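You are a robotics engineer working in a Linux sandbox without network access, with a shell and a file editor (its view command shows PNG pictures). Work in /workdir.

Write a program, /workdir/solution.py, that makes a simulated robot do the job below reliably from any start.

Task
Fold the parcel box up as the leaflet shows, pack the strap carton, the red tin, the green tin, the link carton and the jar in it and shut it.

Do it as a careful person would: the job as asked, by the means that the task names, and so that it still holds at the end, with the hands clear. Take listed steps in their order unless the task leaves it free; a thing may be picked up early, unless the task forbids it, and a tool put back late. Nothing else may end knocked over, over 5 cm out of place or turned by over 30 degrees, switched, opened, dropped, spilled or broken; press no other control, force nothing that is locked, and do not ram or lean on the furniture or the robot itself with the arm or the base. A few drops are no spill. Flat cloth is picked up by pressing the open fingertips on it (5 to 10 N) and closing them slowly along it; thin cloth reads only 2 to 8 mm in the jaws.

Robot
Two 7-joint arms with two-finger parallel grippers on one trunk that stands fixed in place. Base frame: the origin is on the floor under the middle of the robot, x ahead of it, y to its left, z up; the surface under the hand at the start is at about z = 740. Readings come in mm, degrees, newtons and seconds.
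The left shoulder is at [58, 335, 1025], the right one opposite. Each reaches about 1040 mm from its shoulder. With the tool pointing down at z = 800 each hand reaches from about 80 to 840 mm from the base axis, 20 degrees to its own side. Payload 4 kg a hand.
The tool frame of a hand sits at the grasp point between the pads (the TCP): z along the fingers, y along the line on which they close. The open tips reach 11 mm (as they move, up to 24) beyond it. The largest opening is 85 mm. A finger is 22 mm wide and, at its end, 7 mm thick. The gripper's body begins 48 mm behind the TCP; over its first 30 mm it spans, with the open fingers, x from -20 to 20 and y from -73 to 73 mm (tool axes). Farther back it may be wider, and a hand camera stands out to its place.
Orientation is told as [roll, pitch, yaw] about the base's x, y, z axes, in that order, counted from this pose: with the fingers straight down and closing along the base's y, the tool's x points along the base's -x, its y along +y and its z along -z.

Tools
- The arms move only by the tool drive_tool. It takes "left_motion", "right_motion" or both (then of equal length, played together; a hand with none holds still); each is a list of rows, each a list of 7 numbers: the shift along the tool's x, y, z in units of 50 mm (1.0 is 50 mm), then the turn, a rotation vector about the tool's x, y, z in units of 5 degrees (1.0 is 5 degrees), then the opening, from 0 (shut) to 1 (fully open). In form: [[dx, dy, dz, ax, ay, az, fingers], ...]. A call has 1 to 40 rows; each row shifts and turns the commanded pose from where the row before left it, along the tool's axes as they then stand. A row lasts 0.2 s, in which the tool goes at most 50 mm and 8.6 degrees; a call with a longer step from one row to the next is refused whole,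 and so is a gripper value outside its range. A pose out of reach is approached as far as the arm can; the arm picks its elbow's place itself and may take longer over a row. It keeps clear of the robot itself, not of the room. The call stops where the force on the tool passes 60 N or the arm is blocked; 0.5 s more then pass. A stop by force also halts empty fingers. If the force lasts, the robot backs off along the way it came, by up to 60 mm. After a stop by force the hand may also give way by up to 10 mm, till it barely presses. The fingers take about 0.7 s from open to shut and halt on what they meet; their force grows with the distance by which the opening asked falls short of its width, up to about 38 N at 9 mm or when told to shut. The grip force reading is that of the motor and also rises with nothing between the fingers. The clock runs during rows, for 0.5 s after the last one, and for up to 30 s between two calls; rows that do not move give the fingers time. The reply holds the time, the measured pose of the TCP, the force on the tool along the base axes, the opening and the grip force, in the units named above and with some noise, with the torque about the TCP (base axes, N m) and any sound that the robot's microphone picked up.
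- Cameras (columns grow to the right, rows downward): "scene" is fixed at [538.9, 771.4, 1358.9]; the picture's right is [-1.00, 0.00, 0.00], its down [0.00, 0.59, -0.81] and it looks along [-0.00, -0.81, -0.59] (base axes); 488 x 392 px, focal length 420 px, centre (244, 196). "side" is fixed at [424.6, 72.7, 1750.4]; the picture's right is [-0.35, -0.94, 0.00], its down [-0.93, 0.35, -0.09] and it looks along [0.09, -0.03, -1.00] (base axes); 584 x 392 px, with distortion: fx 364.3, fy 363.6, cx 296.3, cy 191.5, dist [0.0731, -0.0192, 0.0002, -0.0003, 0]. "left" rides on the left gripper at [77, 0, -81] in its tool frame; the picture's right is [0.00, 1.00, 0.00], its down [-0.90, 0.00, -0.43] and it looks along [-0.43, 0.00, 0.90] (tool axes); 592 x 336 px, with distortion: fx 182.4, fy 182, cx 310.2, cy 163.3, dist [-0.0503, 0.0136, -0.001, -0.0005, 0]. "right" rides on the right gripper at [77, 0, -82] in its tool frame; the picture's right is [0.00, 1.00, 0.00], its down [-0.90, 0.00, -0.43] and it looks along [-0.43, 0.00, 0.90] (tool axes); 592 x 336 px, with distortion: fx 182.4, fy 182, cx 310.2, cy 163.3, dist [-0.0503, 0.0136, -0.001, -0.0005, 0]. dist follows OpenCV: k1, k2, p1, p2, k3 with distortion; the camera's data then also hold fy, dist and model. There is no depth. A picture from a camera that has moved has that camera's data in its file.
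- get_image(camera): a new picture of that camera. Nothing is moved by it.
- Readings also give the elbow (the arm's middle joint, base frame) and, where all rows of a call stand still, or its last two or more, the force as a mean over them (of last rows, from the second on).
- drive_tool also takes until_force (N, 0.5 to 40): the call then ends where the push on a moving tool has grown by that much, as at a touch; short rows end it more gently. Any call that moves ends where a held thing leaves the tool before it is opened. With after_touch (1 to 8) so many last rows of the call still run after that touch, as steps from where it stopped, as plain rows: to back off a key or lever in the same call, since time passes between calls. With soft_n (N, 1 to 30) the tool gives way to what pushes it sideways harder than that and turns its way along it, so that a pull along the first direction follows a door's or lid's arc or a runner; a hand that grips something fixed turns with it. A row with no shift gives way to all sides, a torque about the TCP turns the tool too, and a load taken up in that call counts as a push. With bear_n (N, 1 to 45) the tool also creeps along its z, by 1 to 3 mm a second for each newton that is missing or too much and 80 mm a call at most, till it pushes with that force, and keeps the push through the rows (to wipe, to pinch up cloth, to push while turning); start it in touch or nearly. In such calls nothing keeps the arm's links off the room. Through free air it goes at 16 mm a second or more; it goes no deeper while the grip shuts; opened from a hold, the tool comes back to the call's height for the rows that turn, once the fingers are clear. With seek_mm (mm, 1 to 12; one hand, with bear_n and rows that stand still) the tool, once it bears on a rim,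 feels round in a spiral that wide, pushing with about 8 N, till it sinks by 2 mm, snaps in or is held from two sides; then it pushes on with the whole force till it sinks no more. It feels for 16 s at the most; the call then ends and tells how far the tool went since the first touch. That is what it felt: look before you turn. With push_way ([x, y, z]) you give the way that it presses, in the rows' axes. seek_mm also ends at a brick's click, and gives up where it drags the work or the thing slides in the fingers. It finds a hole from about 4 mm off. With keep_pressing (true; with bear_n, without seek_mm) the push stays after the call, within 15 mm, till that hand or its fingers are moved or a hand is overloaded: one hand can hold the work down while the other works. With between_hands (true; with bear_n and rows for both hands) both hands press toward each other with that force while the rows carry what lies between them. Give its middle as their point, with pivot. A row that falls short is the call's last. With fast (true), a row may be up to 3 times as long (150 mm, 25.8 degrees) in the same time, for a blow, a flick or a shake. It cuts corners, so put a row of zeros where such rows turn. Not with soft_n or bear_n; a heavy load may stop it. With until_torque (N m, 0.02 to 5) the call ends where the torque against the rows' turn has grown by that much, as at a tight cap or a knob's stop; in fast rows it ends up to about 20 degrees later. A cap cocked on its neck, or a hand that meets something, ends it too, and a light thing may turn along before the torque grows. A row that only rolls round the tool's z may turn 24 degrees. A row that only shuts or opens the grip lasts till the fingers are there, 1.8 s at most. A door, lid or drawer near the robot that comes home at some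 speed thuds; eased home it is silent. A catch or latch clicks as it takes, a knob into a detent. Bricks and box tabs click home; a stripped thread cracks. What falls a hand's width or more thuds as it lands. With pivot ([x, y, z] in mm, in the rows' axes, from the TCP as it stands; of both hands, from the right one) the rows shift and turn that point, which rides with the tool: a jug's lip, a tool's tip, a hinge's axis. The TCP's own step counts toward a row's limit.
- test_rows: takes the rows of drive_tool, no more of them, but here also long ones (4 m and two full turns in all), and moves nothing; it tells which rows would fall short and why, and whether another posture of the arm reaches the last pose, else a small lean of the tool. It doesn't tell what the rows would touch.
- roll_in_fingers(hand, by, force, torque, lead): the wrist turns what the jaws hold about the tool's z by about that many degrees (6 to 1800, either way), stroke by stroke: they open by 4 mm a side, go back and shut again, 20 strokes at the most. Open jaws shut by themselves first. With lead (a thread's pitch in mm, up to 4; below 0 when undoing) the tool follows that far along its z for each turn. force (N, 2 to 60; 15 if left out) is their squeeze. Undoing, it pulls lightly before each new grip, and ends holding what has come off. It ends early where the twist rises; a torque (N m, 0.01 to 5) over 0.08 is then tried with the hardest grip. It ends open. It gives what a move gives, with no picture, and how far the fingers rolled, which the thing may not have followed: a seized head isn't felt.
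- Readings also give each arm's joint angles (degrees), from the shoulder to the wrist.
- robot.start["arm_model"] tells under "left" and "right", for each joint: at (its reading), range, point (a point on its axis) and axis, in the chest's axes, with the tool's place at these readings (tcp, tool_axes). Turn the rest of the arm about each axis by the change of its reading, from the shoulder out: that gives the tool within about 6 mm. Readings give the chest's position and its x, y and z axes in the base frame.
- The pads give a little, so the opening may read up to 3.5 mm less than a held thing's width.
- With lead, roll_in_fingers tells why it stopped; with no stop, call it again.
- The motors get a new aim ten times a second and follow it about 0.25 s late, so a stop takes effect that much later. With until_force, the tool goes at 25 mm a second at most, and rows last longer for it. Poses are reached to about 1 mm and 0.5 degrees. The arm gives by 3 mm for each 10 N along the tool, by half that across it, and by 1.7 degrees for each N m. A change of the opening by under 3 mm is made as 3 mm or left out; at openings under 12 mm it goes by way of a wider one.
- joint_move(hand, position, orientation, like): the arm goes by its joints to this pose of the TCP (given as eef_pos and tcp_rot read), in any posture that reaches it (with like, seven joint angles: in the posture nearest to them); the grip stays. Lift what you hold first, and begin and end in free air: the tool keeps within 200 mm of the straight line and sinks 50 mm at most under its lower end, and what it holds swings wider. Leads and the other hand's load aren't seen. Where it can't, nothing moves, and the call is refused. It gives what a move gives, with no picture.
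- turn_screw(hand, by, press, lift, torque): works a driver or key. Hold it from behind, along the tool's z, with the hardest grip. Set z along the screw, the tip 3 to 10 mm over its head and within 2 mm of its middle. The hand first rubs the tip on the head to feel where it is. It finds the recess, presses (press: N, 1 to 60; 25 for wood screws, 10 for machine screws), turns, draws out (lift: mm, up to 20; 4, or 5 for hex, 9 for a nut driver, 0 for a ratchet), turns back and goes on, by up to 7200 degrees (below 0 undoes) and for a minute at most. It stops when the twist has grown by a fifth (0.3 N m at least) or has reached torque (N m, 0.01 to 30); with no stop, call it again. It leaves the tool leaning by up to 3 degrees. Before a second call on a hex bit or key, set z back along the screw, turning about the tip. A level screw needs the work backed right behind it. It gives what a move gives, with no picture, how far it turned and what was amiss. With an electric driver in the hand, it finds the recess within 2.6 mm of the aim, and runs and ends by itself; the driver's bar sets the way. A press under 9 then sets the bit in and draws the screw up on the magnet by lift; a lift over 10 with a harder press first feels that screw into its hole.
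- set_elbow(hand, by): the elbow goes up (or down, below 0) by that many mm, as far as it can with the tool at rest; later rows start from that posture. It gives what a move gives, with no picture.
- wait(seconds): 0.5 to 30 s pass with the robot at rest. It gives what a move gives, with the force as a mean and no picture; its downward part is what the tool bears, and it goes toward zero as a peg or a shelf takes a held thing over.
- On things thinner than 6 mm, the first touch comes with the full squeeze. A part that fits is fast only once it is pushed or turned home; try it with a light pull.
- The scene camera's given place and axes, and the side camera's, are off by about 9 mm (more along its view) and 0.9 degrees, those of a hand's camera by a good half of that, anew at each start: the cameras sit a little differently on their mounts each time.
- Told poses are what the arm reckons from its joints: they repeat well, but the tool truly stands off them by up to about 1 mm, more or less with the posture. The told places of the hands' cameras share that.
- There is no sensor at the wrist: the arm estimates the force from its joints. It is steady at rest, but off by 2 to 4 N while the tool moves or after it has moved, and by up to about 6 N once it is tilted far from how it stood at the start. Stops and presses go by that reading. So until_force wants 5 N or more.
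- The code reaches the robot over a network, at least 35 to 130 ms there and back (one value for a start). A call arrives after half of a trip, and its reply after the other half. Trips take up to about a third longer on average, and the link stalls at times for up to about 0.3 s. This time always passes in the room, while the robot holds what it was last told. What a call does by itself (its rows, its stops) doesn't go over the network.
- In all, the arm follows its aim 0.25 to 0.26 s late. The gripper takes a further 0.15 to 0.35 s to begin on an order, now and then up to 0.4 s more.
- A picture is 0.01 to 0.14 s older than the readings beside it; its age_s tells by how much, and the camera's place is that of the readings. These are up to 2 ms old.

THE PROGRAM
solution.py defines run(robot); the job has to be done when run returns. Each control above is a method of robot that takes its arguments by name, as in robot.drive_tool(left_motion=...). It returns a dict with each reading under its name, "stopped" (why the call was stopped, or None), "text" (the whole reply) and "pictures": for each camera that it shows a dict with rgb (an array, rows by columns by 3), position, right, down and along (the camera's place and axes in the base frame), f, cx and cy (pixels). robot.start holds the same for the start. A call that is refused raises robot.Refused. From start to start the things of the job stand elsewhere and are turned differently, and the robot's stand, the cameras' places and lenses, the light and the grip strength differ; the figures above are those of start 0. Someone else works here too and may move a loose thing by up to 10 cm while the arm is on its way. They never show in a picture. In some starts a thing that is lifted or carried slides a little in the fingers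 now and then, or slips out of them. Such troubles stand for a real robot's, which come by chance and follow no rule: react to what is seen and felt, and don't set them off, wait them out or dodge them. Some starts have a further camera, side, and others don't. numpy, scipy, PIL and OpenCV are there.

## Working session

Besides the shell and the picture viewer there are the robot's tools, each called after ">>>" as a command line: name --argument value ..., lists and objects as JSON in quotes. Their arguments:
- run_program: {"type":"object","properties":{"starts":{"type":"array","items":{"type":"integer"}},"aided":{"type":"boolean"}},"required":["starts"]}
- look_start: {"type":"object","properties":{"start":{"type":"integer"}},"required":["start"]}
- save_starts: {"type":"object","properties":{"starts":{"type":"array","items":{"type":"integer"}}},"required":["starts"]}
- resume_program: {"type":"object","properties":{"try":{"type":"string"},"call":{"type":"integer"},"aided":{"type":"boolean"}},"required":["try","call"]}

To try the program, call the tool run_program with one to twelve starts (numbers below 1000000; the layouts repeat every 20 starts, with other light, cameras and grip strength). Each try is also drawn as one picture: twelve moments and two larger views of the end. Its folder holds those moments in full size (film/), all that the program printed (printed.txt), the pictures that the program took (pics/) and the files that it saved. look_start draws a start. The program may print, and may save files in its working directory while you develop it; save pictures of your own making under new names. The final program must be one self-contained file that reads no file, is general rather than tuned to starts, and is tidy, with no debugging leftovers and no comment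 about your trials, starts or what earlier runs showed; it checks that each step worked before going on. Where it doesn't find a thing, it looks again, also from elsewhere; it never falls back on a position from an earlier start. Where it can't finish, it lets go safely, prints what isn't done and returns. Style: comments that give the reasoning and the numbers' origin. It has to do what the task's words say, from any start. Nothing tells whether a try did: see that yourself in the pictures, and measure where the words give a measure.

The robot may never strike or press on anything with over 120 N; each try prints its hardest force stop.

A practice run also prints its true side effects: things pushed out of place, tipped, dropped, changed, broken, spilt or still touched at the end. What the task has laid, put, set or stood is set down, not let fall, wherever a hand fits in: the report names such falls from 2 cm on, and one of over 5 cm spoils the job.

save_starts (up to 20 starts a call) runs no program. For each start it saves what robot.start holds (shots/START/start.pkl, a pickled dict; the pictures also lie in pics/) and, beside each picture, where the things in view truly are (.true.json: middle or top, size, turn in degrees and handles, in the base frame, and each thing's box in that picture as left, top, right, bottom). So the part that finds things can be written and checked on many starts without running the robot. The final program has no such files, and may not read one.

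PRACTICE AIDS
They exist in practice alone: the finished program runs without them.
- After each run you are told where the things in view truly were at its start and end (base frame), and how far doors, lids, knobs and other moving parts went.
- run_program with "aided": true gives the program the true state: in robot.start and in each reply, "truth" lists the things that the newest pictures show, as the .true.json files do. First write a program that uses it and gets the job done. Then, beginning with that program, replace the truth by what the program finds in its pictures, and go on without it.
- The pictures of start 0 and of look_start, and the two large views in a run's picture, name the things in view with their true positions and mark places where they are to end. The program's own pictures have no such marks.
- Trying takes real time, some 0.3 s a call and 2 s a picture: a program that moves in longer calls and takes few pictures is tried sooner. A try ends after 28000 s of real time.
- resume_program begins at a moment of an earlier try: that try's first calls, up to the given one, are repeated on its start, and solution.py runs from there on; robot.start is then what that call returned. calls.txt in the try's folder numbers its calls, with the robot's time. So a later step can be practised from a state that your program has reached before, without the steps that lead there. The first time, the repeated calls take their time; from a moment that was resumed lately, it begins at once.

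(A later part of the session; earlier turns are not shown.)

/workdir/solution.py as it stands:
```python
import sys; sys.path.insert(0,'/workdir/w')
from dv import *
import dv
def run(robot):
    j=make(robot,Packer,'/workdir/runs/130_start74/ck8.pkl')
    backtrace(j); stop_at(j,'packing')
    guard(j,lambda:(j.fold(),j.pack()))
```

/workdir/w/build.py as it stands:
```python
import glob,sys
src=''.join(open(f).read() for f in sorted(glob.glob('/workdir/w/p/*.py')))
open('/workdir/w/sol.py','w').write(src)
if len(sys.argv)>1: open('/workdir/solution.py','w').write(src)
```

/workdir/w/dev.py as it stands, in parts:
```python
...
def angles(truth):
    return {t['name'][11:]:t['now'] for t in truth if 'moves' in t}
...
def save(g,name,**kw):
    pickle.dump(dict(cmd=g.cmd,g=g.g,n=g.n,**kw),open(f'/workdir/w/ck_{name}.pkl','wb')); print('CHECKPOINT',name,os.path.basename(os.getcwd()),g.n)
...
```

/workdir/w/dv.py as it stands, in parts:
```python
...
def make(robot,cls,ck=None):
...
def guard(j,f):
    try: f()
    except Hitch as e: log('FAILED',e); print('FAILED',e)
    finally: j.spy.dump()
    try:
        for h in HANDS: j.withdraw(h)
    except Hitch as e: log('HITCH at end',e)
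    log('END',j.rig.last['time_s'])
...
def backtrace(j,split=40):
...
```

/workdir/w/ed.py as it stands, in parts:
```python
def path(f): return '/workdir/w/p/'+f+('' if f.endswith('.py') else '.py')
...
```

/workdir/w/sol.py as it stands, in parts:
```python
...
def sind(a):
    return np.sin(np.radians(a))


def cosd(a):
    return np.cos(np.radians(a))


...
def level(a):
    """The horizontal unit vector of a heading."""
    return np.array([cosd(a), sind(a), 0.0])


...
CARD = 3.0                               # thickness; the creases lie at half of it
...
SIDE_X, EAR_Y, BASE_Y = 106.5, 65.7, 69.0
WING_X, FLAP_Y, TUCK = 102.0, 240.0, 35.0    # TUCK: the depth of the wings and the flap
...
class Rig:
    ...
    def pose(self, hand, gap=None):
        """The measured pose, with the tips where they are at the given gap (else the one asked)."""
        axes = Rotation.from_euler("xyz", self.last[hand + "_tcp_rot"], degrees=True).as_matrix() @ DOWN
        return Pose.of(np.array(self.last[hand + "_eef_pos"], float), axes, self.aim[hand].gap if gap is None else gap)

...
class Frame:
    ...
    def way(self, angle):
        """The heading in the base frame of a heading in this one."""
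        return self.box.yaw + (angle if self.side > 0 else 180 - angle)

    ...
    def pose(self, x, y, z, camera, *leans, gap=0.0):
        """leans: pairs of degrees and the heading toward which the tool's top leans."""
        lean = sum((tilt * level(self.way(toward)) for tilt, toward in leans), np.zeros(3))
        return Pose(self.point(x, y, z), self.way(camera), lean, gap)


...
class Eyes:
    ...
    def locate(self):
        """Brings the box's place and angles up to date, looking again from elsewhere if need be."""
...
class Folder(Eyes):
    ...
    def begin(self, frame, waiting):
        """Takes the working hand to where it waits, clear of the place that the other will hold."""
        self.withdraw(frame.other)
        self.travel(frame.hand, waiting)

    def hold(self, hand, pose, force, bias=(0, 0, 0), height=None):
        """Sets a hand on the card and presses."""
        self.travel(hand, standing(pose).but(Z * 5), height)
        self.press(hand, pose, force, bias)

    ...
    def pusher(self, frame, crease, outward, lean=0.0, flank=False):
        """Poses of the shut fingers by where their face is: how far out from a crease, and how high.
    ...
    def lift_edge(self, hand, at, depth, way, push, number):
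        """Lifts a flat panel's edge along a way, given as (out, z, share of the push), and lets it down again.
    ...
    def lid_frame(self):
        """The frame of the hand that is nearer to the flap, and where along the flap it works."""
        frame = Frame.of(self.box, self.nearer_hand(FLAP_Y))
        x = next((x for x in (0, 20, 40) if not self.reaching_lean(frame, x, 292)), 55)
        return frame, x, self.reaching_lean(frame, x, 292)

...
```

```bash
cd /workdir/w; cat p/d_job.py; cat dv.py
```

```text
# ---------------------------------------------------------------------------------------------
# Finding the box.
# ---------------------------------------------------------------------------------------------
TABLE = 740.0                            # as the task tells it; a touch checks it
LOW = 40.0                               # fingertips under this height may meet one of the things
TRIES = 6
SIDES = (-1, 1)


def across(y):
    """A wall shows against the table only from across the box, so there is an outlook on each side."""
    return [(-70, y, 0), (70, y, 0)]


class Frame:
    """The box's axes as one hand sees them: x is mirrored, if need be, to point to that hand's side."""

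    def __init__(self, box, side):
        self.box, self.side = box, side
        self.hand = "left" if side * sind(box.yaw) > 0 else "right"
        self.other = OTHER[self.hand]
        self.ahead = 90 if sind(box.yaw) < 0 else 270      # the heading that leads away from the robot

    @classmethod
    def of(cls, box, hand):
        return cls(box, 1 if SIGN[hand] * sind(box.yaw) > 0 else -1)

    def way(self, angle):
        """The heading in the base frame of a heading in this one."""
        return self.box.yaw + (angle if self.side > 0 else 180 - angle)

    def point(self, x, y, z=0.0):
        return self.box.world((self.side * x, y, z))

    def local(self, point):
        return self.box.local(point) * [self.side, 1, 1]

    def pose(self, x, y, z, camera, *leans, gap=0.0):
        """leans: pairs of degrees and the heading toward which the tool's top leans."""
        lean = sum((tilt * level(self.way(toward)) for tilt, toward in leans), np.zeros(3))
        return Pose(self.point(x, y, z), self.way(camera), lean, gap)


class Room:
    """The table's near edge, and how far each place on the table is from anything but the box."""

    def __init__(self, views, box):
        self.grid = Grid((560, 0, box.origin[2]), 560, 4.0)
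        points = self.grid.points()
        bare, own = np.zeros((2, self.grid.size, self.grid.size), bool)
        for view in views:
            card, table = view.kinds(points)
            bare |= table
            own |= cv2.dilate(view.shadow(box.solids(), self.grid) & card, np.ones((3, 3), np.uint8)) > 0
        own |= self.grid.draw(box.solids()) > 0
        # The near edge: the line that meets the first bare cells of most columns, and has none before it.
        solid = cv2.morphologyEx(bare.astype(np.uint8), cv2.MORPH_OPEN, np.ones((5, 5), np.uint8))
        columns = np.flatnonzero(solid.any(0))
        x, y = points[solid.argmax(0)[columns], columns, :2].T
        lines = np.array([(slope, ahead) for slope in np.linspace(-0.2, 0.2, 41) for ahead in range(100, 500, 2)])
        beyond = x - lines[:, :1] * y - lines[:, 1:]
        self.edge = np.poly1d(lines[np.argmax(np.sum(np.maximum(1 - np.abs(beyond) / 8, 0) - (beyond < -8), 1))])
        taken = ~bare & ~own & (self.inside(points) > 8)
        # Specks under 12 mm are noise. What is over 75 mm across may be tall: a leaflet, or a wall.
        self.to_any, self.to_tall = (self.grid.cell * cv2.distanceTransform(1 - cv2.morphologyEx(
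            taken.astype(np.uint8), cv2.MORPH_OPEN, np.ones((cells, cells), np.uint8)), cv2.DIST_L2, 5)
            for cells in (3, 19))

    def inside(self, points):
        """How far points lie beyond the near edge."""
        return points[..., 0] - self.edge(points[..., 1])

    def clearance(self, points, tall=False):
        return self.grid.read(self.to_tall if tall else self.to_any, np.atleast_2d(points))


class Eyes:
    """Moves the hands through free air, takes pictures with them and keeps track of the box."""

    def __init__(self, rig):
        self.rig, self.table = rig, TABLE
        self.mounts = {h: np.zeros(6) for h in HANDS}
        self.box = self.room = None
        self.doubts = {}                             # creases under work, with the range they may be in
        self.outlooks = across(20)                   # from where those creases show: x, y and camera heading
        self.ceiling = 110.0                         # fingertips at this height clear the whole box

    def nearer_hand(self, y=0.0):
        """The hand on whose side of the robot a point of the box's middle line lies."""
        return "left" if self.box.world((0, y, 0))[1] > 0 else "right"

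    def travel(self, hand, goal, height=None):
        """Through free air to a pose. The arm's error there is taken out for the moves that follow."""
        above = goal.but(z=max(goal.tip[2], self.table + LOW))
        self.rig.fly(hand, above, self.table + (height or self.ceiling), still=1)
        if goal.tip[2] < self.table + LOW:
            self.descend(hand, goal)
        error = np.linalg.norm(self.rig.lag(hand))
        if error > 3 and np.linalg.norm(self.rig.force(hand)) > 10:
            raise Hitch("something is in the hand's way")
        if error > 1.2:
            self.rig.aim[hand] = self.rig.pose(hand)
            self.rig.move(hand, goal)

    def descend(self, hand, goal, force=15):
        """Down to where a loose thing may have been put meanwhile, and so by touch."""
        self.rig.move(hand, goal, step=8, still=1, until_force=force)
        if self.rig.last["stopped"]:
            raise Hitch("a finger came down on something")

    def lift(self, hand):
        """Lets go of any card and takes the hand off the work along its fingers, so that it drags nothing."""
        if self.rig.aim[hand].tip[2] < self.table + self.ceiling - 1:
            here = self.rig.pose(hand)
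            if self.rig.gap(hand) > here.gap + 1.5:
                here = here.but(gap=min(self.rig.gap(hand) + 22, STROKE))
                self.rig.move(hand, here, still=4)
            self.rig.move(hand, here.but(-15 * here.axes[:, 2]), step=8)

    def withdraw(self, hand):
        """Parks a hand at its own side, out of the other's way and view."""
        goal = Pose((380, 440 * SIGN[hand], self.table + 220), 0)
        if np.linalg.norm(self.rig.aim[hand].tip - goal.tip) > 20:
            self.lift(hand)
            self.rig.fly(hand, goal, self.table + self.ceiling)
            self.rig.set_posture(hand)

    def picture(self, hand):
        picture = self.rig.robot.get_image(camera=hand)["pictures"][hand]
        return View(picture, self.table, self.mounts[hand], self.room and self.room.edge, self.rig.gap(hand))

    def look(self, hand, spot, camera=0.0, height=320.0):
        """A picture from about above a spot, or from as near to that as the arm gets."""
        # The camera looks 25 degrees toward the fingers, so it stands back a little.
        pose = Pose(np.array([*spot[:2], self.table + height - CAMERA_UP])
                    + level(camera) * (0.22 * height - CAMERA_OUT), camera)
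        self.rig.fly(hand, self.rig.in_reach(hand, pose), self.table + self.ceiling, still=3)
        return self.picture(hand)                    # the still rows: a picture may be 0.14 s old

    def survey(self):
        """Finds the flat blank, feels for the table and calibrates both hand cameras."""
        views = [View(picture, TABLE) for picture in self.rig.last["pictures"].values()]
        for hand in HANDS:
            self.rig.set_posture(hand)
        for attempt in range(TRIES):
            self.box = search(views, Box((520, 0, self.table), 0), np.arange(0, 360, 5), 300)
            near = self.nearer_hand()
            self.withdraw(OTHER[near])
            if not attempt:
                self.feel_table(near)
            views = []
            for hand in (near, OTHER[near]):
                self.mounts[hand][:] = 0
                self.withdraw(OTHER[hand])
                # Views from all round and from two heights tell the mount from the blank's place.
                for camera, height in ((0, 330), (-100, 250), (-170, 330), (80, 280)):
                    views.append(self.look(hand, self.box.world((0, 55, 0)), camera * SIGN[hand], height))
            self.box, share = fit(views, search(views, self.box, np.arange(-6, 7, 2), 40), calibrate=True)
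            if share > 0.9:
                self.room = Room(views, self.box)
                return
            views = views[-4:]
        raise Hitch("the blank was not found")

    def map_room(self):
        """Looks to both sides of the box for what stands there now."""
        views = []
        for hand in HANDS:
            self.withdraw(OTHER[hand])
            views += [self.look(hand, self.box.world((0, 50, 0)) + Y * SIGN[hand] * out, camera * SIGN[hand], 380)
                      for out, camera in ((150, -90), (40, 0))]
        self.room = Room(views, self.box)

    def feel_table(self, hand):
        above = Pose(self.box.world((0, 0, 30)), 0)
        self.travel(hand, above)
        self.rig.move(hand, above.but(-Z * 55), step=5, until_force=12)
        felt = self.rig.pose(hand).tip[2] - CARD
        self.rig.move(hand, above, step=10, still=3)
        self.rig.aim[hand] = self.rig.pose(hand)     # the stop left the commanded pose a little off
        if abs(felt - TABLE) > 2.5:                  # the arm's own error is over 1 mm
            self.table = self.box.origin[2] = felt

    def read(self, views):
        """Fits the box to pictures: where it was, else near there, else wherever it may have been pushed."""
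        best = (self.box, 0.0)
        for reach, turns in ((0, ()), (20, range(-6, 7, 3)), (140, range(-40, 41, 5))):
            box = search(views, self.box, turns, reach)
            for _ in range(2):
                for name, (low, high) in self.doubts.items():
                    box = scan(views, box, name, np.arange(low, high + 1, 3))
                slack = {name: 4.0 if name in self.doubts else 1.5 for name, angle in box.angles.items() if angle}
                box, share = fit(views, box, slack)
            best = max(best, (box, share), key=lambda found: found[1])
            if best[1] > 0.93:
                break
        return best

    def locate(self):
        """Brings the box's place and angles up to date, looking again from elsewhere if need be."""
        hand = self.nearer_hand()
        self.lift(hand)
        self.withdraw(OTHER[hand])
        views = []
        for turn, higher in ((0, 190), (-60, 230), (50, 260)):
            views += [self.look(hand, Frame.of(self.box, hand).point(x, y), (camera + turn) * SIGN[hand],
                                self.ceiling + higher)
                      for x, y, camera in self.outlooks]
            box, share = self.read(views)
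            if share > 0.8:
                break
        if share < 0.55:
            raise Hitch("the box was not found")
        self.box = box
"dev wrapper: records pictures and truth, checkpoints, logs"
import sys,pickle,os,traceback,numpy as np
sys.path.insert(0,'/workdir/w')
import sol, dev
from sol import *
np.set_printoptions(precision=1,suppress=True,linewidth=200)
class Spy:
    def __init__(s,robot): s.r=robot; s.start=robot.start; s.Refused=robot.Refused; s.n=0; s.pics=[]; s.J=[]; s.T={}; s.note(robot.start); s.job=None
    def note(s,r):
        s.fresh={t['name']:t for t in r.get('truth',[])}; s.T.update(s.fresh)
    def __getattr__(s,k):
        f=getattr(s.r,k)
        def g(**kw):
            s.n+=1; r=f(**kw)
            if k=='get_image':
                s.note(r); j=s.job
                s.pics.append(dict(r['pictures'][kw['camera']],cam=kw['camera'],truth=r.get('truth'),n=s.n,mount=j and j.mounts.get(kw['camera'],np.zeros(6)).copy(),box=j and j.box and j.box.but(),aim=j and dict(j.rig.aim)))
            else:
                s.J.append((s.n,k,{h:(r[h+'_joint angles'],r[h+'_elbow'],r[h+'_eef_pos'],r[h+'_tcp_rot']) for h in HANDS}))
                x=[l for l in r['text'].split('\n') if not l.startswith(('time_s','left_','right_','chest','left joints','right joints','stops so far','hardest press'))]
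                if x: log('   TXT',s.n,' / '.join(x)[:230])
            return r
        return g
    def dump(s): pickle.dump(s.pics,open('pics.pkl','wb')); pickle.dump(s.J,open('J.pkl','wb'))
LOG=[]; HIDE=['back ear']
def log(*a): LOG.append(' '.join(str(x) for x in a)); open('log.txt','w').write('\n'.join(LOG)+'\n')
def short(n): return (n if isinstance(n,str) else ''.join(w[0] for w in n[0].split()).upper()+'-+'[n[1]>0])
def tname(n):
    if isinstance(n,str): return 'parcel box '+{'front':'front wall','top':'wall top','inner':'inner wall','back':'back wall','lid':'lid','flap':'lid flap'}[n]
    return 'parcel box '+('right ' if n[1]>0 else 'left ')+{'wing':'lid wing'}.get(n[0],n[0])
def state(j,spy,only=None):
    b=j.box; t=spy.fresh.get('parcel box'); s=f'box {b.origin[:2]} {b.yaw:.1f}'
    if t: s+=f" err {b.local(t['centre'])[:2]} {wrap(t['yaw']-b.yaw):.1f}"
    for n,a in b.angles.items():
        tr=spy.fresh.get(tname(n))
        if (only and n in only) or (tr and abs(tr['now']-a)>4): s+=f" {short(n)}={a:.0f}({tr['now']:.0f})" if tr else f" {short(n)}={a:.0f}"
    return s
def make(robot,cls,ck=None):
    spy=Spy(robot); j=cls(Rig(spy)); spy.job=j; j.spy=spy; j.skip=0
    if ck:
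        d=pickle.load(open(ck,'rb')); j.__dict__.update(d['job']); j.rig.aim=d['aim']; spy.n=d['n']; j.skip=d['k']
    j.k=0
    read,attempt=j.read,j.attempt
    def read2(views,*a,**k):
        doubts=j.doubts; b,s=read(views,*a,**k); old=j.box; j.box=b; log(f'  pic{len(spy.pics)-1} n{spy.n} share {s:.2f}',state(j,spy,doubts)); j.box=old; return b,s
    def attempt2(what,step,*a,**kw):
        j.k+=1
        if j.k<=j.skip: return
        pickle.dump(dict(job={k:v for k,v in j.__dict__.items() if k not in('rig','spy','skip','k') and not callable(v) and k!='views'},aim=j.rig.aim,n=spy.n,k=j.k-1),open(f'ck{j.k}.pkl','wb'))
        log(f'STEP {j.k} call {spy.n} t={j.rig.last["time_s"]:.0f}',what,[x for x in a if isinstance(x,int)])
        def step2(*b):
            if b[-1]: log(' RETRY',b[-1])
            try: return step(*b)
            except Hitch as e: log(' HITCH',e,[l.strip() for l in traceback.format_exc().split('\n') if 'sol.py' in l][-4:-1]); raise
        return attempt(what,step2,*a,**kw)
    j.read,j.attempt=read2,attempt2
    if hasattr(j,'packed'): j.packed={[t for t in THINGS if t.name==k.name][0]:v for k,v in j.packed.items()}; j.packed={k:(j.box.local(k.solid(*k.upright(*v))) if isinstance(v,tuple) else v) for k,v in j.packed.items()}; j.handled={}
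    def tr(th,foot,yaw):
        t=spy.T.get(th.name); return f"{foot[:2]} {yaw:.0f}"+(f" err {(foot-t['centre'])[:2]} {0 if th.round else wrap(2*(yaw-t['yaw']))/2:.0f} tilt {t['tilt']} z {t['foot_top_z'][0]-740:.0f}" if t else '')
    if hasattr(j,'find'):
        find,plan,inb=j.find,j.plan,j.in_box
        def find2(th,n): r=find(th,n); log('  find',tr(th,*r)); return r
        def plan2(th,f,y): r=plan(th,f,y); log('  plan',f[:2],r); return r
        def inb2(th,v):
            r=inb(th,v); t=spy.fresh.get(th.name); log(f'  inbox pic{len(spy.pics)-1}',bool(r),t and f"off {j.box.local(t['centre'])[:2]-j.place} {round(wrap(2*(t['yaw']-j.box.yaw-th.turn))/2)*(not th.round)} tilt {t['tilt']}"); return r
        j.find,j.plan,j.in_box=find2,plan2,inb2
        tra,se,br=Thing.trace,j.seize,j.bring
        def tra2(th,views,spot,box,others):
            r=tra(th,views,spot,box,others); t=spy.T.get(th.name)
            log(f'  trace pic{len(spy.pics)-len(views)}+{len(views)} spot {box.local(spot)[:2]} true {box.local(t["centre"])} tilt {t["tilt"]}',r and f"err {r[0]-t['centre']} tilt {np.degrees(np.arccos(abs(r[1][2,2]))):.0f}")
            spy.cases.append(dict(name=th.name,truth=t,close=list(range(len(spy.pics)-len(views),len(spy.pics))),inbox=len(spy.pics)-1,spot=spot,others=others,box=box.but(),packed={})); pickle.dump(spy.cases,open('cases.pkl','wb'))
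            return r
        def se2(h,th,g,w): log(f'  seize {h} {j.box.local(g.tip)} cam {g.camera:.0f} lean {g.lean[:2]} w {w:.0f} room {headroom(g,j.obstacles()):.0f}'); return se(h,th,g,w)
        def br2(th,h,put,hang): log('  bring',np.array(put),f'gap {j.rig.gap(h):.0f} room {headroom(j.berth(th,*put[:3],put[3]+10),j.obstacles()):.0f}'); return br(th,h,put,hang)
        j.seize,j.bring=se2,br2; spy.cases=[]
        if not hasattr(Thing,'spied'): Thing.trace=tra2
        me=Thing.measure
        def me2(th,v,f,y): r=me(th,v,f,y); log(f'  measure pic{len(spy.pics)-1}',tr(th,*r)); return r
        if not hasattr(Thing,'spied'): Thing.measure=me2; Thing.spied=1
    return j
def guard(j,f):
    try: f()
    except Hitch as e: log('FAILED',e); print('FAILED',e)
    finally: j.spy.dump()
    try:
        for h in HANDS: j.withdraw(h)
    except Hitch as e: log('HITCH at end',e)
    log('END',j.rig.last['time_s'])
def peek(j,tag,frame=None,cams=('scene',),hands=HANDS):
    "true angles, box place and forces now"
    T={}
    for c in cams:
        r=j.spy.get_image(camera=c); T.update({t['name']:t for t in r.get('truth',[])})
    b=frame.box if frame else j.box; t=T.get('parcel box'); s=f'  {tag} n{j.spy.n}'
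    for h in hands:
        p=j.rig.pose(h).tip; F=j.rig.force(h)@turned(Z,b.yaw); L=b.local(p)
        if frame: L=L*[frame.side,1,1]; F=F*[frame.side,1,1]
        if L[2]<140: s+=f' {h[0]}{L} F{F}'+(f' g{j.rig.gap(h):.1f}' if j.rig.gap(h)>2 else '')
    if t: s+=f" | {b.local(t['centre'])} {wrap(t['yaw']-b.yaw):.1f} t{t['tilt']}"
    for n in PATTERN:
        if n!='base' and n[0]!='tab':
            tr=T.get(tname(n))
            if tr and abs(tr['now'])>1 and n[0] not in HIDE: s+=f" {short(n)}={tr['now']:.0f}"
    log(s)
def trace(j,frame,want=lambda p:p[2]<70,split=3,cams=('scene',),limit=None):
    mv=j.rig.move; n0=j.spy.n
    def move(h,*w,**k):
        if not want(frame.local(w[-1].tip)): return mv(h,*w,**k)
        parts=[[p] for p in w] if len(w)<=split else [w]
        for p in parts:
            mv(h,*p,**k); peek(j,frame.local(p[-1].tip),frame,cams)
        if limit and j.spy.n>n0+limit: raise SystemExit
    j.rig.move=move
def upto(j,f):
    def stop(*a): raise SystemExit
    j.locate=stop
    try: f()
    except SystemExit: pass
    except Hitch as e: log('HITCH',e)
def tucktrace(j,cams=('scene',)):
    tf=j.tuck_flap
    def t2(frame):
        mv=j.rig.move; dv_hide=HIDE[:]; HIDE[:]=['back ear','front ear','side','wing']
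        trace(j,frame,want=lambda p:abs(p[0])<20 and p[2]<140,split=10,cams=cams)
        try: tf(frame)
        finally: j.rig.move=mv
    j.tuck_flap=t2
def forces(j,lo,hi):
    spy=j.spy; r=spy.r
    class W:
        def __getattr__(s,k):
            f=getattr(r,k)
            if not callable(f) or k=='Refused': return f
            def g(**kw):
                x=f(**kw)
                if lo<=spy.n<=hi and k!='get_image': log('   F',spy.n,[q for q in kw],*[(h[0],np.round(x[h+'_ft_force']),x.get(h+'_mean force'),round(x[h+'_eef_pos'][2],1),x[h+'_finger_gap'],x[h+'_finger_force']) for h in HANDS],x['stopped'])
                return x
            return g
    spy.r=W()
def offset_tuck(j,dy):
    tf=j.tuck_flap; done=[]
    def t2(frame):
        if not done: j.box=j.box.but(shift=-dy*level(j.box.yaw+90)); frame=Frame(j.box,frame.side); done.append(1)
        tf(frame)
    j.tuck_flap=t2
def flaptrace(j):
    cr=j.crease; HIDE[:]=['back ear','front ear','side','wing','f','t','i']
    def c2(hand,name,*a):
        frame=Frame.of(j.box,hand); mv=j.rig.move
        trace(j,frame,want=lambda p:p[2]<45,split=13)
        try: cr(hand,name,*a)
        finally: j.rig.move=mv; j.spy.dump(); raise SystemExit
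    j.crease=c2
def dropper(j,rng,share=1.0,kinds=None):
    "the first carry of each thing lets go near a wall or over a packed thing"
    real,br=j.carry,j.bring; done=set(); now=[None]
    def bring(th,*a): now[0]=th; return br(th,*a)
    def carry(hand,goal,hang):
        thing=now[0]
        if thing in done or rng.random()>share: done.add(thing); return real(hand,goal,hang)
        done.add(thing)
        height=j.table+CARRY+hang; here=j.rig.aim[hand]; wide=thing.width+8
        fr=Frame.of(j.box,hand); kind=rng.choice(kinds or (['side','side','side','front','on'] if j.packed else ['side','side','side','front']))
        d=rng.uniform(-.4,.4)*(thing.width if thing.round else (thing.length+thing.width)/2)
        if kind=='side': p=fr.point(106+d,rng.uniform(-40,10)); way=level(fr.way(180+rng.uniform(-25,25)))
        elif kind=='front': p=fr.point(rng.uniform(-60,70),-66-d); way=level(fr.way(110+rng.uniform(-25,25)))
        else: f=j.box.world(list(j.packed.values())[rng.integers(len(j.packed))].mean(0)); p=f+rng.uniform(-25,25,3); way=level(fr.way(180))
        cam=goal.camera+(0 if thing.round else rng.uniform(-25,25))
        at=Pose([p[0],p[1],height],cam,goal.lean,here.gap)
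        real(hand,at.but(-42*way),hang)
        j.rig.move(hand,at.but(-18*way),at.but(6*way,gap=wide),at.but(30*way,gap=wide),step=25)
        log('  DROP',thing.name,kind,round(d))
        raise Hitch('dropped')
    j.carry,j.bring=carry,bring
def packonly(j):
    j.attempt0=j.attempt
    j.attempt=lambda what,*a,**k: None if what.startswith('shutting') else j.attempt0(what,*a,**k)
def fallen(j,name,where):
    "resume just after a drop: hands as they stand, the thing last handled at a box-local place"
    j.rig.aim={h:j.rig.pose(h,j.rig.gap(h)) for h in HANDS}
    j.handled[[t for t in THINGS if t.name==name][0]]=j.box.world(where)
def backtrace(j,split=40):
    le=j.lift_edge; HIDE[:]=['back ear','front ear','side','wing']
    def l2(hand,*a):
        frame=Frame.of(j.box,hand); mv=j.rig.move
        def move(h,*w,**k):
            parts=[w[i:i+2] for i in range(0,len(w),2)]
            for p in parts:
                mv(h,*p,**k); peek(j,frame.local(p[-1].tip),frame,('scene',),hands=(hand,))
        j.rig.move=move
        try: return le(hand,*a)
        finally: j.rig.move=mv; j.lift_edge=le
    j.lift_edge=l2
def stop_at(j,what):
    at=j.attempt
    def a2(w,*a,**k):
        if w.startswith(what): raise Hitch('stop')
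        return at(w,*a,**k)
    j.attempt=a2
```

```bash
cd /workdir/w; cat p/f_pack.py | sed -n 300,449p; ls /workdir/runs | tail -5; cat /workdir/runs/131*/log.txt | head -80; ls /workdir /workdir/*.png 2>/dev/null
```

```text
    def bring(self, thing, hand, put, hang):
        """Sets a held thing in its place. If that fails with it still in the fingers, it is put back."""
        source = self.rig.aim[hand]

        def goal():
            return self.berth(thing, *put).opened(source.gap)
        try:
            self.carry(hand, goal(), hang)
            # A picture from this close can't place the box, but it shows whether it is still there.
            box, share = self.read([self.picture(hand)])
            if share < 0.8 or np.linalg.norm(box.origin - self.box.origin) + 2 * abs(box.yaw - self.box.yaw) > 6:
                self.look_in(hand)
                self.withdraw(OTHER[hand])
                self.carry(hand, goal(), hang)
            self.set_down(hand, goal())
        except Hitch:
            if self.holds(hand):
                self.carry(hand, source, hang)
                self.set_down(hand, source)
            raise
        finally:
            self.handled[thing] = self.rig.aim[hand].tip

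    def stow(self, thing, number):
        """Finds a thing, takes it to its place and looks whether it is there."""
        self.place = self.free_place(thing)
        # Now and then the whole table is searched instead, in case something else was taken for it.
        lying = thing in self.handled and number % 4 and self.track(thing, number)
        if not (lying and self.settled(thing, *lying, slack=np.clip(3 * number - 6, 0, 12))):
            hand, put, hang = self.retrieve(thing, *lying) if lying else self.pick(thing, *self.find(thing, number))
            self.bring(thing, hand, put, hang)
            lying = self.in_box(thing, hand)
        if lying:
            self.packed[thing] = self.box.local(thing.solid(*lying))
        return bool(lying)

    def tilt_lid(self, frame):
        """Sets the crease between the back wall and the lid, which then rests at about 35 degrees."""
        lean = self.reaching_lean(frame, -15, 235)
        self.begin(frame, frame.pose(-15, 200, self.ceiling, 90, (lean, 0)))
        self.hold_corner(frame)
        self.swing_lid(frame, -15, lean, 64)
        self.locate()

    @staticmethod
    def straddle(frame, front, back, z, lean=0.0):
        """The hand over the lid, by the y of both fingertips and the back one's height. A lean lowers the front one."""
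        gap = (back - front) / cosd(lean)
        return frame.pose(0, (front + back) / 2, z - gap / 2 * sind(lean), 0, (lean, 270), gap=gap)

    def lower_lid(self, frame):
        """The back finger brings the lid down to about 25 degrees, with the front one before the flap."""
        def behind(back, lid, out):
            y, z = self.on_lid(back, lid, out)
            return self.straddle(frame, y - STROKE, y, z + 3)
        back, lid = self.box.angles["back"], self.box.angles["lid"]
        # The finger slides toward the crease as the lid comes down, so that the other passes the flap.
        way = [behind(back - 14, lid - 6, 112).but(z=behind(back, lid, 108).tip[2])]
        way += [behind(b, max(a, lid + 3), out) for b, a, out in (
            (back + 10, 38, 112), (80, 38, 110), (90, 40, 100), (90, 50, 88), (90, 60, 76), (90, 68, 66))]
        if self.ajar() < 25:                         # the flap stands on the front wall
            way = [behind(90, 68, 66)]
        self.begin(frame, way[0].but(z=self.table + self.ceiling))
        self.hold_corner(frame)
        self.descend(frame.hand, way[0])
        self.rig.move(frame.hand, *way, step=8)

    def guide_flap(self, frame, deepest):
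        """The front finger bends the flap in and guides it behind the wall like a shoehorn. Tells if it went in.

        As far as the arm reaches, the finger leans away from the flap's crease, which would jam on it.
        """
        lean = next((tilt for tilt in (12, 8, 4)
                     if self.rig.span(frame.hand, self.straddle(frame, deepest, 6, 72, tilt)) < FARTHEST + 8), 0)
        for front, z, share in ((-69, 72, 0), (-61, 72, 0.5), (deepest, 72, 1), (deepest, 62, 1),
                                (deepest - 4, 57, 0.67), (-69, 53, 0)):
            self.rig.move(frame.hand, self.straddle(frame, front, 6, z, share * lean), step=3, still=2)
        return self.rig.lag(frame.hand)[2] < 4       # inside, it holds the hand up by 2 mm; on the wall, by 6

    def tuck_flap(self, frame):
        """Shuts the lid with its flap behind the front wall, whose inner face is at y = -61."""
        def span(*place):
            return self.straddle(frame, *place)
        self.lower_lid(frame)
        if any(self.guide_flap(frame, deepest) for deepest in (-51.5, -48, -55)):
            self.rig.move(frame.hand, span(-75, 6, 53), span(-75, 6, 44), step=3, until_force=15)
            # The lid creeps open until its wings have snapped past the back ears. That takes about
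            # 8 N at its edge, so the finger goes there low enough to keep the flap in.
            self.rig.move(frame.hand, span(-75, 6, 57), span(-82, -42, 60), step=6, still=3)
            self.rig.move(frame.hand, span(-82, -42, 38), step=3, until_force=20)
            self.rig.wait(SETTLE)
        here = self.rig.aim[frame.hand]
        self.rig.move(frame.hand, here.but(Z * 20), here.but(z=self.table + 160), step=8)
        self.box.angles.update(back=88, lid=90)
        self.doubts["flap"] = (30, 120)
        self.locate()

    def press_lid(self, frame):
        """Presses the lid's edge home, a little past level."""
        self.withdraw(frame.other)
        self.travel(frame.hand, frame.pose(0, -45, 90, 0), 110)
        self.rig.move(frame.hand, frame.pose(0, -45, 43, 0), step=3, until_force=20)
        self.rig.wait(SETTLE)
        self.rig.move(frame.hand, frame.pose(0, -45, 70, 0), step=4)
        self.box.angles.update(back=88, lid=92)
        self.locate()

    def ajar(self):
        """The lid's angle to the level. It is 15 degrees when the flap's edge stands on the front wall."""
        return 180 - self.box.angles["back"] - self.box.angles["lid"]

    def shut(self, number):
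        self.doubts.update(back=(24, 96), lid=(-9, 99))
        self.outlooks = across(20) + [(250, 0, 0)]   # only a slanting view shows a lid that is ajar
        if self.box.angles["lid"] < 25:
            self.tilt_lid(Frame.of(self.box, self.nearer_hand()))
        if self.ajar() > 12:
            self.tuck_flap(Frame.of(self.box, self.nearer_hand()))
        if self.ajar() <= 12:
            self.press_lid(Frame.of(self.box, self.nearer_hand()))
        return self.ajar() < 6

    def place_for_packing(self, number):
        """The raised lid mustn't come to hang over a thing, or close beside it."""
        return self.slide(540, [(x, y, 0) for x in (-120, -60, 0, 60, 120) for y in (90, 130)],
                          [(x, y, 0) for x in (-100, 100) for y in (-60, 90)]) or number

    def pack(self):
        if self.box.origin[0] > 575:                 # the front wall is on the far side, at the end of the reach
            self.attempt("sliding the box", self.place_for_packing)
        for thing in THINGS:
            # Getting back a thing that has slipped may take several goes.
            self.attempt("packing the " + thing.name, self.stow, thing, tries=2 * TRIES)
        self.attempt("shutting the lid", self.shut)


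def run(robot):
    job = Packer(Rig(robot))
    stages = {"finding the blank": job.survey, "folding the box": job.fold, "packing and shutting it": job.pack}
    try:
        for stage in list(stages):
            stages[stage]()
            del stages[stage]
    except (Hitch, robot.Refused) as hitch:
        print(f"Gave up, since {hitch}. Not done: {', '.join(stages)}.")
    for hand in HANDS:
        try:
            job.withdraw(hand)
        except (Hitch, robot.Refused) as hitch:
            print(f"The {hand} hand could not be taken clear: {hitch}")
130_start76
130_start77
130_start78
130_start79
131_start74
STEP 8 call 231 t=573 raising the back wall []
  [ 62.2 253.1 215. ] n239 | [-0.2  0.3  1. ] 0.4 t0 front=89 top=90 inner=89
  [ 40. 299.  40.] n241 r[ 40.  298.3  38.8] F[-1.   0.3 -0.6] | [0.8 0.3 1. ] 0.4 t0 front=89 top=90 inner=89
  [ 40.  299.    6.2] n243 r[ 39.6 297.9   5.8] F[ 0.3  0.6 -0.9] | [0.8 0.3 1. ] 0.4 t0 front=89 top=90 inner=89
  [ 40.  297.   -4.8] n245 r[ 39.8 297.1  -0.7] F[ 0.8 -0.8  5.6] | [0.8 0.3 1. ] 0.4 t0 front=89 top=90 inner=89
  [ 40.  274.   -4.8] n247 r[ 42.  286.3   0. ] F[-1.6 19.3 -1.5] | [0.8 0.3 1. ] 0.4 t0 front=89 top=90 inner=89
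  [ 40.  274.   -3.8] n249 r[ 42.2 286.1   0.1] F[-1.9 19.7 -1.7] | [0.8 0.3 1. ] 0.4 t0 front=89 top=90 inner=89
  [ 40.  274.1  20.5] n251 r[ 42.9 284.1  25. ] F[ 0.1 16.2 -0.7] | [0.8 0.3 1. ] 0.4 t0 front=89 top=90 inner=89 back=2
  [ 40.  270.7  47.1] n253 r[ 43.  278.5  50.9] F[ 0.4 14.1 -0.2] | [0.8 0.3 1. ] 0.4 t0 front=89 top=90 inner=89 back=6
  [ 40.  263.4  72.9] n255 r[ 43.1 269.6  76.8] F[ 1.5 10.4 -0.1] | [0.8 0.3 1. ] 0.4 t0 front=89 top=90 inner=89 back=9 flap=2
  [ 40.  252.4  97.2] n257 r[ 42.4 256.1 100.1] F[ 2.1  7.3 -0.1] | [1.8 0.3 1. ] 0.4 t0 front=89 top=90 inner=89 back=10 flap=2
  [ 40.  237.9 119.6] n259 r[ 40.6 239.7 120.3] F[ 0.5  5.1 -1.4] | [1.8 0.3 1. ] 0.4 t0 front=89 top=90 inner=89 back=11 flap=2
  [ 40.  220.3 139.7] n261 | [1.8 0.3 1. ] 0.4 t0 front=89 top=90 inner=90 back=14 flap=2
  [ 40.  199.9 157.1] n263 | [1.8 0.3 1. ] 0.4 t0 front=89 top=90 inner=90
  [ 40.  176.7 171.5] n265 | [1.8 0.3 1. ] 0.4 t0 front=89 top=90 inner=90
  [ 40.  150.5 182.5] n267 | [1.8 0.3 1. ] 0.4 t0 front=89 top=90 inner=90
  [ 40.  122.8 190. ] n269 | [1.8 1.3 1. ] 0.4 t0 front=89 top=90 inner=90
  [ 40.   94.4 193.7] n271 | [1.8 1.3 1. ] 0.4 t0 front=89 top=90 inner=90
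  [ 40.   65.6 193.7] n273 | [1.8 1.3 1. ] 0.4 t0 front=89 top=90 inner=90
  [ 40.   51.3 192.3] n275 | [1.8 1.3 1. ] 0.4 t0 front=89 top=90 inner=90
   TXT 277 right hand out of reach, approached as far as the arm can: row 25 (row 25: joint 4 at its end (1 is at the shoulder); short by 5.0 mm and 0.0 degrees)
 HITCH a pose is out of reach ['File "/workdir/w/sol.py", line 1297, in raise_back', 'File "/workdir/w/sol.py", line 1059, in lift_edge']
  pic20 n285 share 1.00 box [414.4   5.5] 268.5 err [-0.5 -0.4] 0.5 back=2(-0) lid=8 flap=0
 RETRY 1
  pic26 n316 share 1.00 box [418.1   5.7] 268.5 err [-0.3 -0.1] 0.5 back=0(-0) lid=12 flap=0
 RETRY 2
   TXT 321 left hand out of reach, approached as far as the arm can: row 1
   TXT 327 right hand out of reach, approached as far as the arm can: row 1
   TXT 343 right hand out of reach, approached as far as the arm can: row 25 (row 25: joint 4 at its end (1 is at the shoulder); short by 4.0 mm and 0.0 degrees)
 HITCH a pose is out of reach ['File "/workdir/w/sol.py", line 1297, in raise_back', 'File "/workdir/w/sol.py", line 1059, in lift_edge']
   TXT 347 left hand out of reach, approached as far as the arm can: row 1
  pic32 n351 share 1.00 box [421.4   7.2] 268.6 err [0.2 0.6] 0.4 back=0(-0) lid=12 flap=0
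 RETRY 3
   TXT 378 left hand out of reach, approached as far as the arm can: row 26 (row 26: joint 4 at its end (1 is at the shoulder); short by 9.0 mm and 0.0 degrees)
 HITCH a pose is out of reach ['File "/workdir/w/sol.py", line 1297, in raise_back', 'File "/workdir/w/sol.py", line 1059, in lift_edge']
  pic38 n385 share 1.00 box [424.7   6.6] 268.7 err [-0.4  0.3] 0.3 back=0(-0) lid=12 flap=0
 RETRY 4
   TXT 386 left hand out of reach, approached as far as the arm can: row 1
   TXT 413 left hand out of reach, approached as far as the arm can: row 26 (row 26: joint 4 at its end (1 is at the shoulder); short by 9.0 mm and 0.0 degrees)
 HITCH a pose is out of reach ['File "/workdir/w/sol.py", line 1297, in raise_back', 'File "/workdir/w/sol.py", line 1059, in lift_edge']
   TXT 419 left hand out of reach, approached as far as the arm can: row 1
  pic44 n421 share 1.00 box [428.4   6.5] 268.8 err [-0.5  0.6] 0.2 back=0(-0) lid=12 flap=0
 RETRY 5
   TXT 431 right hand out of reach, approached as far as the arm can: row 1
   TXT 448 left hand out of reach, approached as far as the arm can: row 26 (row 26: joint 4 at its end (1 is at the shoulder); short by 9.0 mm and 0.0 degrees)
 HITCH a pose is out of reach ['File "/workdir/w/sol.py", line 1297, in raise_back', 'File "/workdir/w/sol.py", line 1059, in lift_edge']
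FAILED raising the back wall did not work
END 1129.1
/workdir:
pics
runs
shots
solution.py
start0
w
```

```bash
cd /workdir; ls -la pics | head; ls w/*.png; ls runs | head -20; ls runs/00[1-4]*/ runs/00[1-4]*/pics | head -80
```

```text
total 8
drwxr-xr-x 2 agent agent 4096 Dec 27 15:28 .
drwxr-xr-x 7 agent agent 4096 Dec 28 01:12 ..
w/a.png
w/all_scene0.png
w/all_scene1.png
w/all_side0.png
w/all_side1.png
w/b.png
w/c.png
w/grip.png
002_start0
003_start0
004_start0
005_start17
006_start17
007_start17
008_start17
009_start17
010_start17
011_start17
012_start18
013_start17
014_start17
015_start17
016_start17
017_start17
018_start17
019_start17
020_start17
021_start17
runs/002_start0/:
calls.txt
film
film.png
pics
printed.txt
solution.py

runs/002_start0/pics:
000_left.json
000_left.png
000_right.json
000_right.png
000_scene.json
000_scene.png
000_side.json
000_side.png
002_right.json
002_right.png
004_right.json
004_right.png

runs/003_start0/:
film
film.png
pics
printed.txt
solution.py

runs/003_start0/pics:
000_left.json
000_left.png
000_right.json
000_right.png
000_scene.json
000_scene.png
000_side.json
000_side.png

runs/004_start0/:
calls.txt
film
film.png
pics
printed.txt
solution.py
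v0.pkl
v1.pkl
v10.pkl
v2.pkl
v3.pkl
v4.pkl
v5.pkl
v6.pkl
v7.pkl
v8.pkl
v9.pkl

runs/004_start0/pics:
000_left.json
000_left.png
000_right.json
000_right.png
000_scene.json
000_scene.png
000_side.json
000_side.png
002_right.json
002_right.png
004_right.json
004_right.png
008_left.json
008_left.png
010_left.json
010_left.png
013_left.json
013_left.png
015_left.json
015_left.png
017_left.json
```

```bash
cd /workdir; ls runs/002_start0/pics runs/004_start0/pics | grep png | tr '\n' ' '; cat runs/002_start0/solution.py | head -60; python3 -c "
from PIL import Image
im=Image.open('runs/002_start0/pics/004_right.png'); print(im.size); im.resize((im.width*2,im.height*2),Image.LANCZOS).save('w/a.png')"
```

```text
000_left.png 000_right.png 000_scene.png 000_side.png 002_right.png 004_right.png 000_left.png 000_right.png 000_scene.png 000_side.png 002_right.png 004_right.png 008_left.png 010_left.png 013_left.png 015_left.png 017_left.png 020_left.png 022_left.png 024_left.png 027_left.png 029_left.png 031_left.png import numpy as np
from PIL import Image
def run(robot):
    print([m for m in dir(robot) if not m.startswith('_')])
    import json
    print(json.dumps(robot.start.get('truth'))[:300])
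    r=robot.joint_move(hand='right',position=[720,-10,960],orientation=[0,-35,0])
    print(r['text'])
    r=robot.get_image(camera='right')
    print(r['text'])
    r=robot.joint_move(hand='right',position=[800,30,960],orientation=[0,-35,0])
    r=robot.get_image(camera='right')
    r=robot.drive_tool(right_motion=[[0,0,0,0,0,0,0]]*4)
    print(r['text'], list(r['pictures']))
    r=robot.drive_tool(right_motion=[[0,0,0,0,0,0,0.4]]*4)
    print(r['text'], list(r['pictures']))
(592, 336)
```

View /workdir/w/a.png

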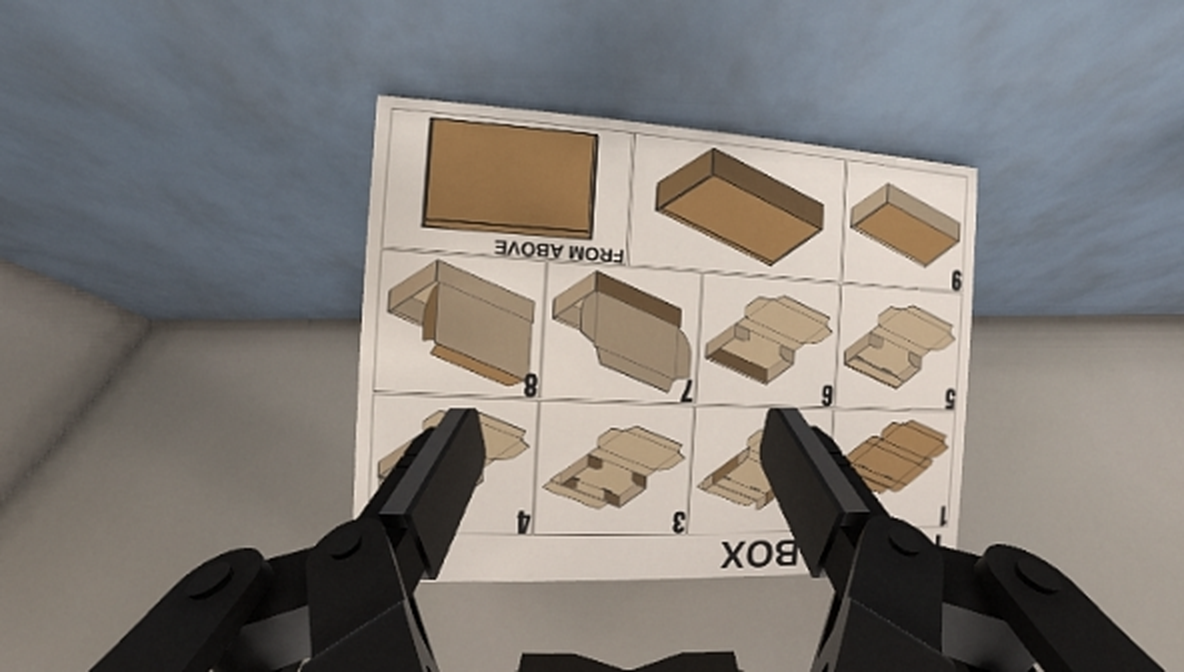

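```bash
cd /workdir/w; cat > ex2.py <<'E'
from dv import *
import dv
def lifttest(j,shares=(0.55,0.3,0.2),top=42,drop=7):
    frame, x, lean = j.lid_frame()
    at, depth = j.pusher(frame, (x, BASE_Y), 90, lean, flank=True), FLAP_Y + TUCK - BASE_Y
    j.begin(frame, at(depth + 7, 130))
    j.hold(frame.other, frame.pose(x - 10, -25, CARD, 0, (25, 180)), 30, 0 * level(frame.way(90)))
    j.doubts, j.ceiling = {"back": (0, 90), "lid": (-9, 45), "flap": (-9, 45)}, 215.0
    backtrace(j)
    j.lift_edge(frame.hand, at, depth, [(depth * cosd(a), (depth - drop) * sind(a)+min(a/3,2), np.interp(a,(0,15,35),shares)) for a in range(2, top+1, 2)], 11, 0)
    j.box.angles["back"] = 20
    j.locate()
E
cat > /workdir/solution.py <<'F'
import sys; sys.path.insert(0,'/workdir/w')
from dv import *
import ex2
def run(robot):
    j=make(robot,Packer,'/workdir/runs/130_start74/ck8.pkl')
    guard(j,lambda:ex2.lifttest(j))
F
python3 build.py
```

```text
(no output)
```

>>> resume_program --try "130_start74" --call 231 --aided true

```text
start 74: the program ran to its end; ended at 646 s after 55 calls; force stops 0; side effects: none; picture: runs/132_start74/film.png
truly, at the start (base frame, mm): parcel box middle [450.0, 6.0, 741.0], turned -77.0 degrees; strap carton middle [335.0, 326.0, 749.0], turned 93.0 degrees; parcel box inside top [452.0, 7.0, 743.0], turned -77.0 degrees; red tin middle [504.0, 238.0, 752.0], turned -92.0 degrees; green tin middle [542.0, -335.0, 752.0], turned -51.0 degrees; link carton middle [437.0, -252.0, 749.0], turned -9.0 degrees; jar middle [436.0, -362.0, 754.0], turned -96.0 degrees; parcel box right side middle [478.0, -119.0, 741.0], turned to 0.0 degrees (shut 90.0, open 0.0); parcel box left back ear middle [510.0, 151.0, 741.0],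 turned to 0.0 degrees (shut 90.0, open 0.0); parcel box right front ear middle [388.0, -139.0, 741.0], turned to -0.0 degrees (shut 90.0, open 0.0); parcel box left lid wing middle [599.0, 161.0, 741.0], turned to 0.0 degrees (shut 90.0, open 0.0); parcel box left side middle [422.0, 131.0, 741.0], turned to 0.0 degrees (shut 90.0, open 0.0); parcel box right back ear middle [566.0, -99.0, 741.0], turned to 0.0 degrees (shut 90.0, open 0.0); parcel box back wall middle [539.0, 26.0, 741.0], turned to -0.0 degrees (shut 90.0, open 0.0); parcel box left front ear middle [331.0, 111.0, 741.0], turned to -0.0 degrees (shut 90.0, open 0.0); parcel box lid middle [622.0, 45.0, 741.0], turned to -0.0 degrees (shut 90.0, open 0.0)
truly, at the end (base frame, mm): parcel box middle [412.0, 6.0, 741.0], turned -91.0 degrees; strap carton middle [335.0, 326.0, 749.0], turned 93.0 degrees; parcel box inside top [413.0, 6.0, 743.0], turned -91.0 degrees; red tin middle [504.0, 238.0, 752.0], turned -92.0 degrees; green tin middle [542.0, -335.0, 752.0], turned -51.0 degrees; link carton middle [437.0, -252.0, 749.0], turned -9.0 degrees; jar middle [436.0, -362.0, 754.0], turned -96.0 degrees; tail strap middle [377.0, 461.0, 759.0], turned -90.0 degrees; buckle strap middle [333.0, 463.0, 759.0], turned -90.0 degrees; strap rest middle [355.0, 460.0, 748.0], turned -90.0 degrees; dish middle [480.0, 425.0, 747.0], turned -90.0 degrees; sanding block middle [360.0, 590.0, 751.0], turned -10.0 degrees; deep steel case middle [472.0, 650.0, 768.0], turned -90.0 degrees; watch leaflet middle [653.0, 630.0, 873.0], turned -90.0 degrees; parcel box left side middle [414.0, 113.0, 763.0], turned to 89.7 degrees (shut 90.0, open 0.0); parcel box right side middle [409.0, -101.0, 763.0],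 turned to 89.2 degrees (shut 90.0, open 0.0)
truly, parts that move: parcel box right side turns from 90 (shut) to 0 (open) degrees: 0 at the start, 0 to 89.3 on the way, 89.2 at the end; parcel box left back ear turns from 90 (shut) to 0 (open) degrees: 0 at the start, 0 to 82.8 on the way, 82.8 at the end; parcel box right front ear turns from 90 (shut) to 0 (open) degrees: -0 at the start, -0 to -0 on the way, -0 at the end; parcel box left lid wing turns from 90 (shut) to 0 (open) degrees: 0 at the start, 0 to 0 on the way, 0 at the end; parcel box left side turns from 90 (shut) to 0 (open) degrees: 0 at the start, 0 to 89.7 on the way, 89.7 at the end; parcel box right back ear turns from 90 (shut) to 0 (open) degrees: 0 at the start, 0 to 83.7 on the way, 83.7 at the end; parcel box back wall turns from 90 (shut) to 0 (open) degrees: -0 at the start, -0 to 26.3 on the way, 7.9 at the end; parcel box left front ear turns from 90 (shut) to 0 (open) degrees: -0 at the start, -0 to -0 on the way, -0 at the end
```

```bash
cd /workdir/w; cat /workdir/runs/132*/log.txt | sed 's/front=.. top=.. inner=..//'
```

```text
  [ 59.7 253.5 215. ] n241 | [-0.2  0.3  1. ] 0.4 t0 
  [ 40. 294.  40.] n243 r[ 41.2 294.5  41.2] F[-1.2  0.2 -0.8] | [-0.2  0.3  1. ] 0.4 t0 
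  [ 40.  294.    6.2] n245 r[ 41.2 295.    7.1] F[-1.2  0.2 -0.2] | [-0.2  0.3  1. ] 0.4 t0 
  [ 40.  294.    6.2] n247 r[ 40.3 293.8   6. ] F[-0.7  0.4  0. ] | [-0.2  0.3  1. ] 0.4 t0 
  [ 40.  292.   -4.8] n249 r[ 39.8 292.6  -0.5] F[-0.5 -0.2  5. ] | [-0.2  0.3  1. ] 0.4 t0 
  [ 40.  274.   -4.8] n251 r[ 43.  285.2  -0.3] F[-1.1 17.5 -1.7] | [ 0.8 -0.7  1. ] 0.4 t0 
  [ 40.  274.   -3.8] n253 r[ 43.7 285.    0.5] F[-0.9 17.8 -2.3] | [ 0.8 -0.7  1. ] 0.4 t0 
  [ 40.  279.7  15.4] n255 r[ 43.4 284.   16.7] F[ 1.5  7.4 -3.1] | [ 0.8 -0.7  1. ] 0.4 t0  back=2 lid=3
  [ 40.  279.   29.9] n257 r[ 43.  282.4  30.8] F[ 1.7  5.3 -2.5] | [ 0.8 -0.7  1. ] 0.4 t0  back=5 lid=5
  [ 40.  277.3  43.6] n259 r[ 42.5 280.   44. ] F[ 0.3  4.6 -2.7] | [ 0.8 -0.7  1. ] 0.4 t0  back=7 lid=7
  [ 40.  274.5  57. ] n261 r[ 42.2 276.4  57.7] F[ 0.2  4.6 -2. ] | [ 0.8 -0.7  1. ] 0.4 t0  back=9 lid=9
  [ 40.  270.3  70.3] n263 r[ 41.1 272.1  70.7] F[-0.1  4.2 -2.3] | [ 0.8 -0.7  1. ] 0.4 t0  back=12 lid=11 flap=1
  [ 40.  265.1  83.1] n265 r[ 41.1 266.7  83.8] F[-0.2  4.3 -1.5] | [ 0.8 -0.7  1. ] 0.4 t0  back=14 lid=13 flap=2
  [ 40.  259.1  95.6] n267 r[ 41.  260.2  96.2] F[ 0.8  5.  -2.3] | [ 0.8 -0.7  1. ] 0.4 t0  back=16 lid=14 flap=2
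  [ 40.  252.1 107.6] n269 r[ 40.5 253.6 108.2] F[-0.3  4.4 -3.1] | [ 0.8 -0.7  1. ] 0.4 t0  back=20 lid=15 flap=2
  [ 40.  244.3 119.2] n271 r[ 40.8 246.1 119.5] F[-1.1  5.2 -1.6] | [ 0.8 -0.7  1. ] 0.4 t0  back=22 lid=16 flap=2
  [ 40.  235.4 130.1] n273 r[ 40.2 236.7 131.1] F[-0.1  4.2 -0.6] | [ 0.8 -0.7  1. ] 0.4 t0  back=25 lid=18 flap=2
  [ 40.  230.7 135.3] n275 r[ 40.1 231.7 136.3] F[-0.   4.5 -0.7] | [ 0.8 -0.7  1. ] 0.4 t0  back=26 lid=19 flap=2
  [ 40.  300.  131.3] n278 r[ 40.4 300.3 131.3] F[ 0.3  0.1 -1.1] | [ 1.8 -0.7  1. ] 0.4 t0  back=8 flap=1
  pic20 n285 share 1.00 box [411.5   6.2] 268.4 err [0.2 0.6] 0.6 back=9(8) lid=3(5) flap=0
END 645.5
```

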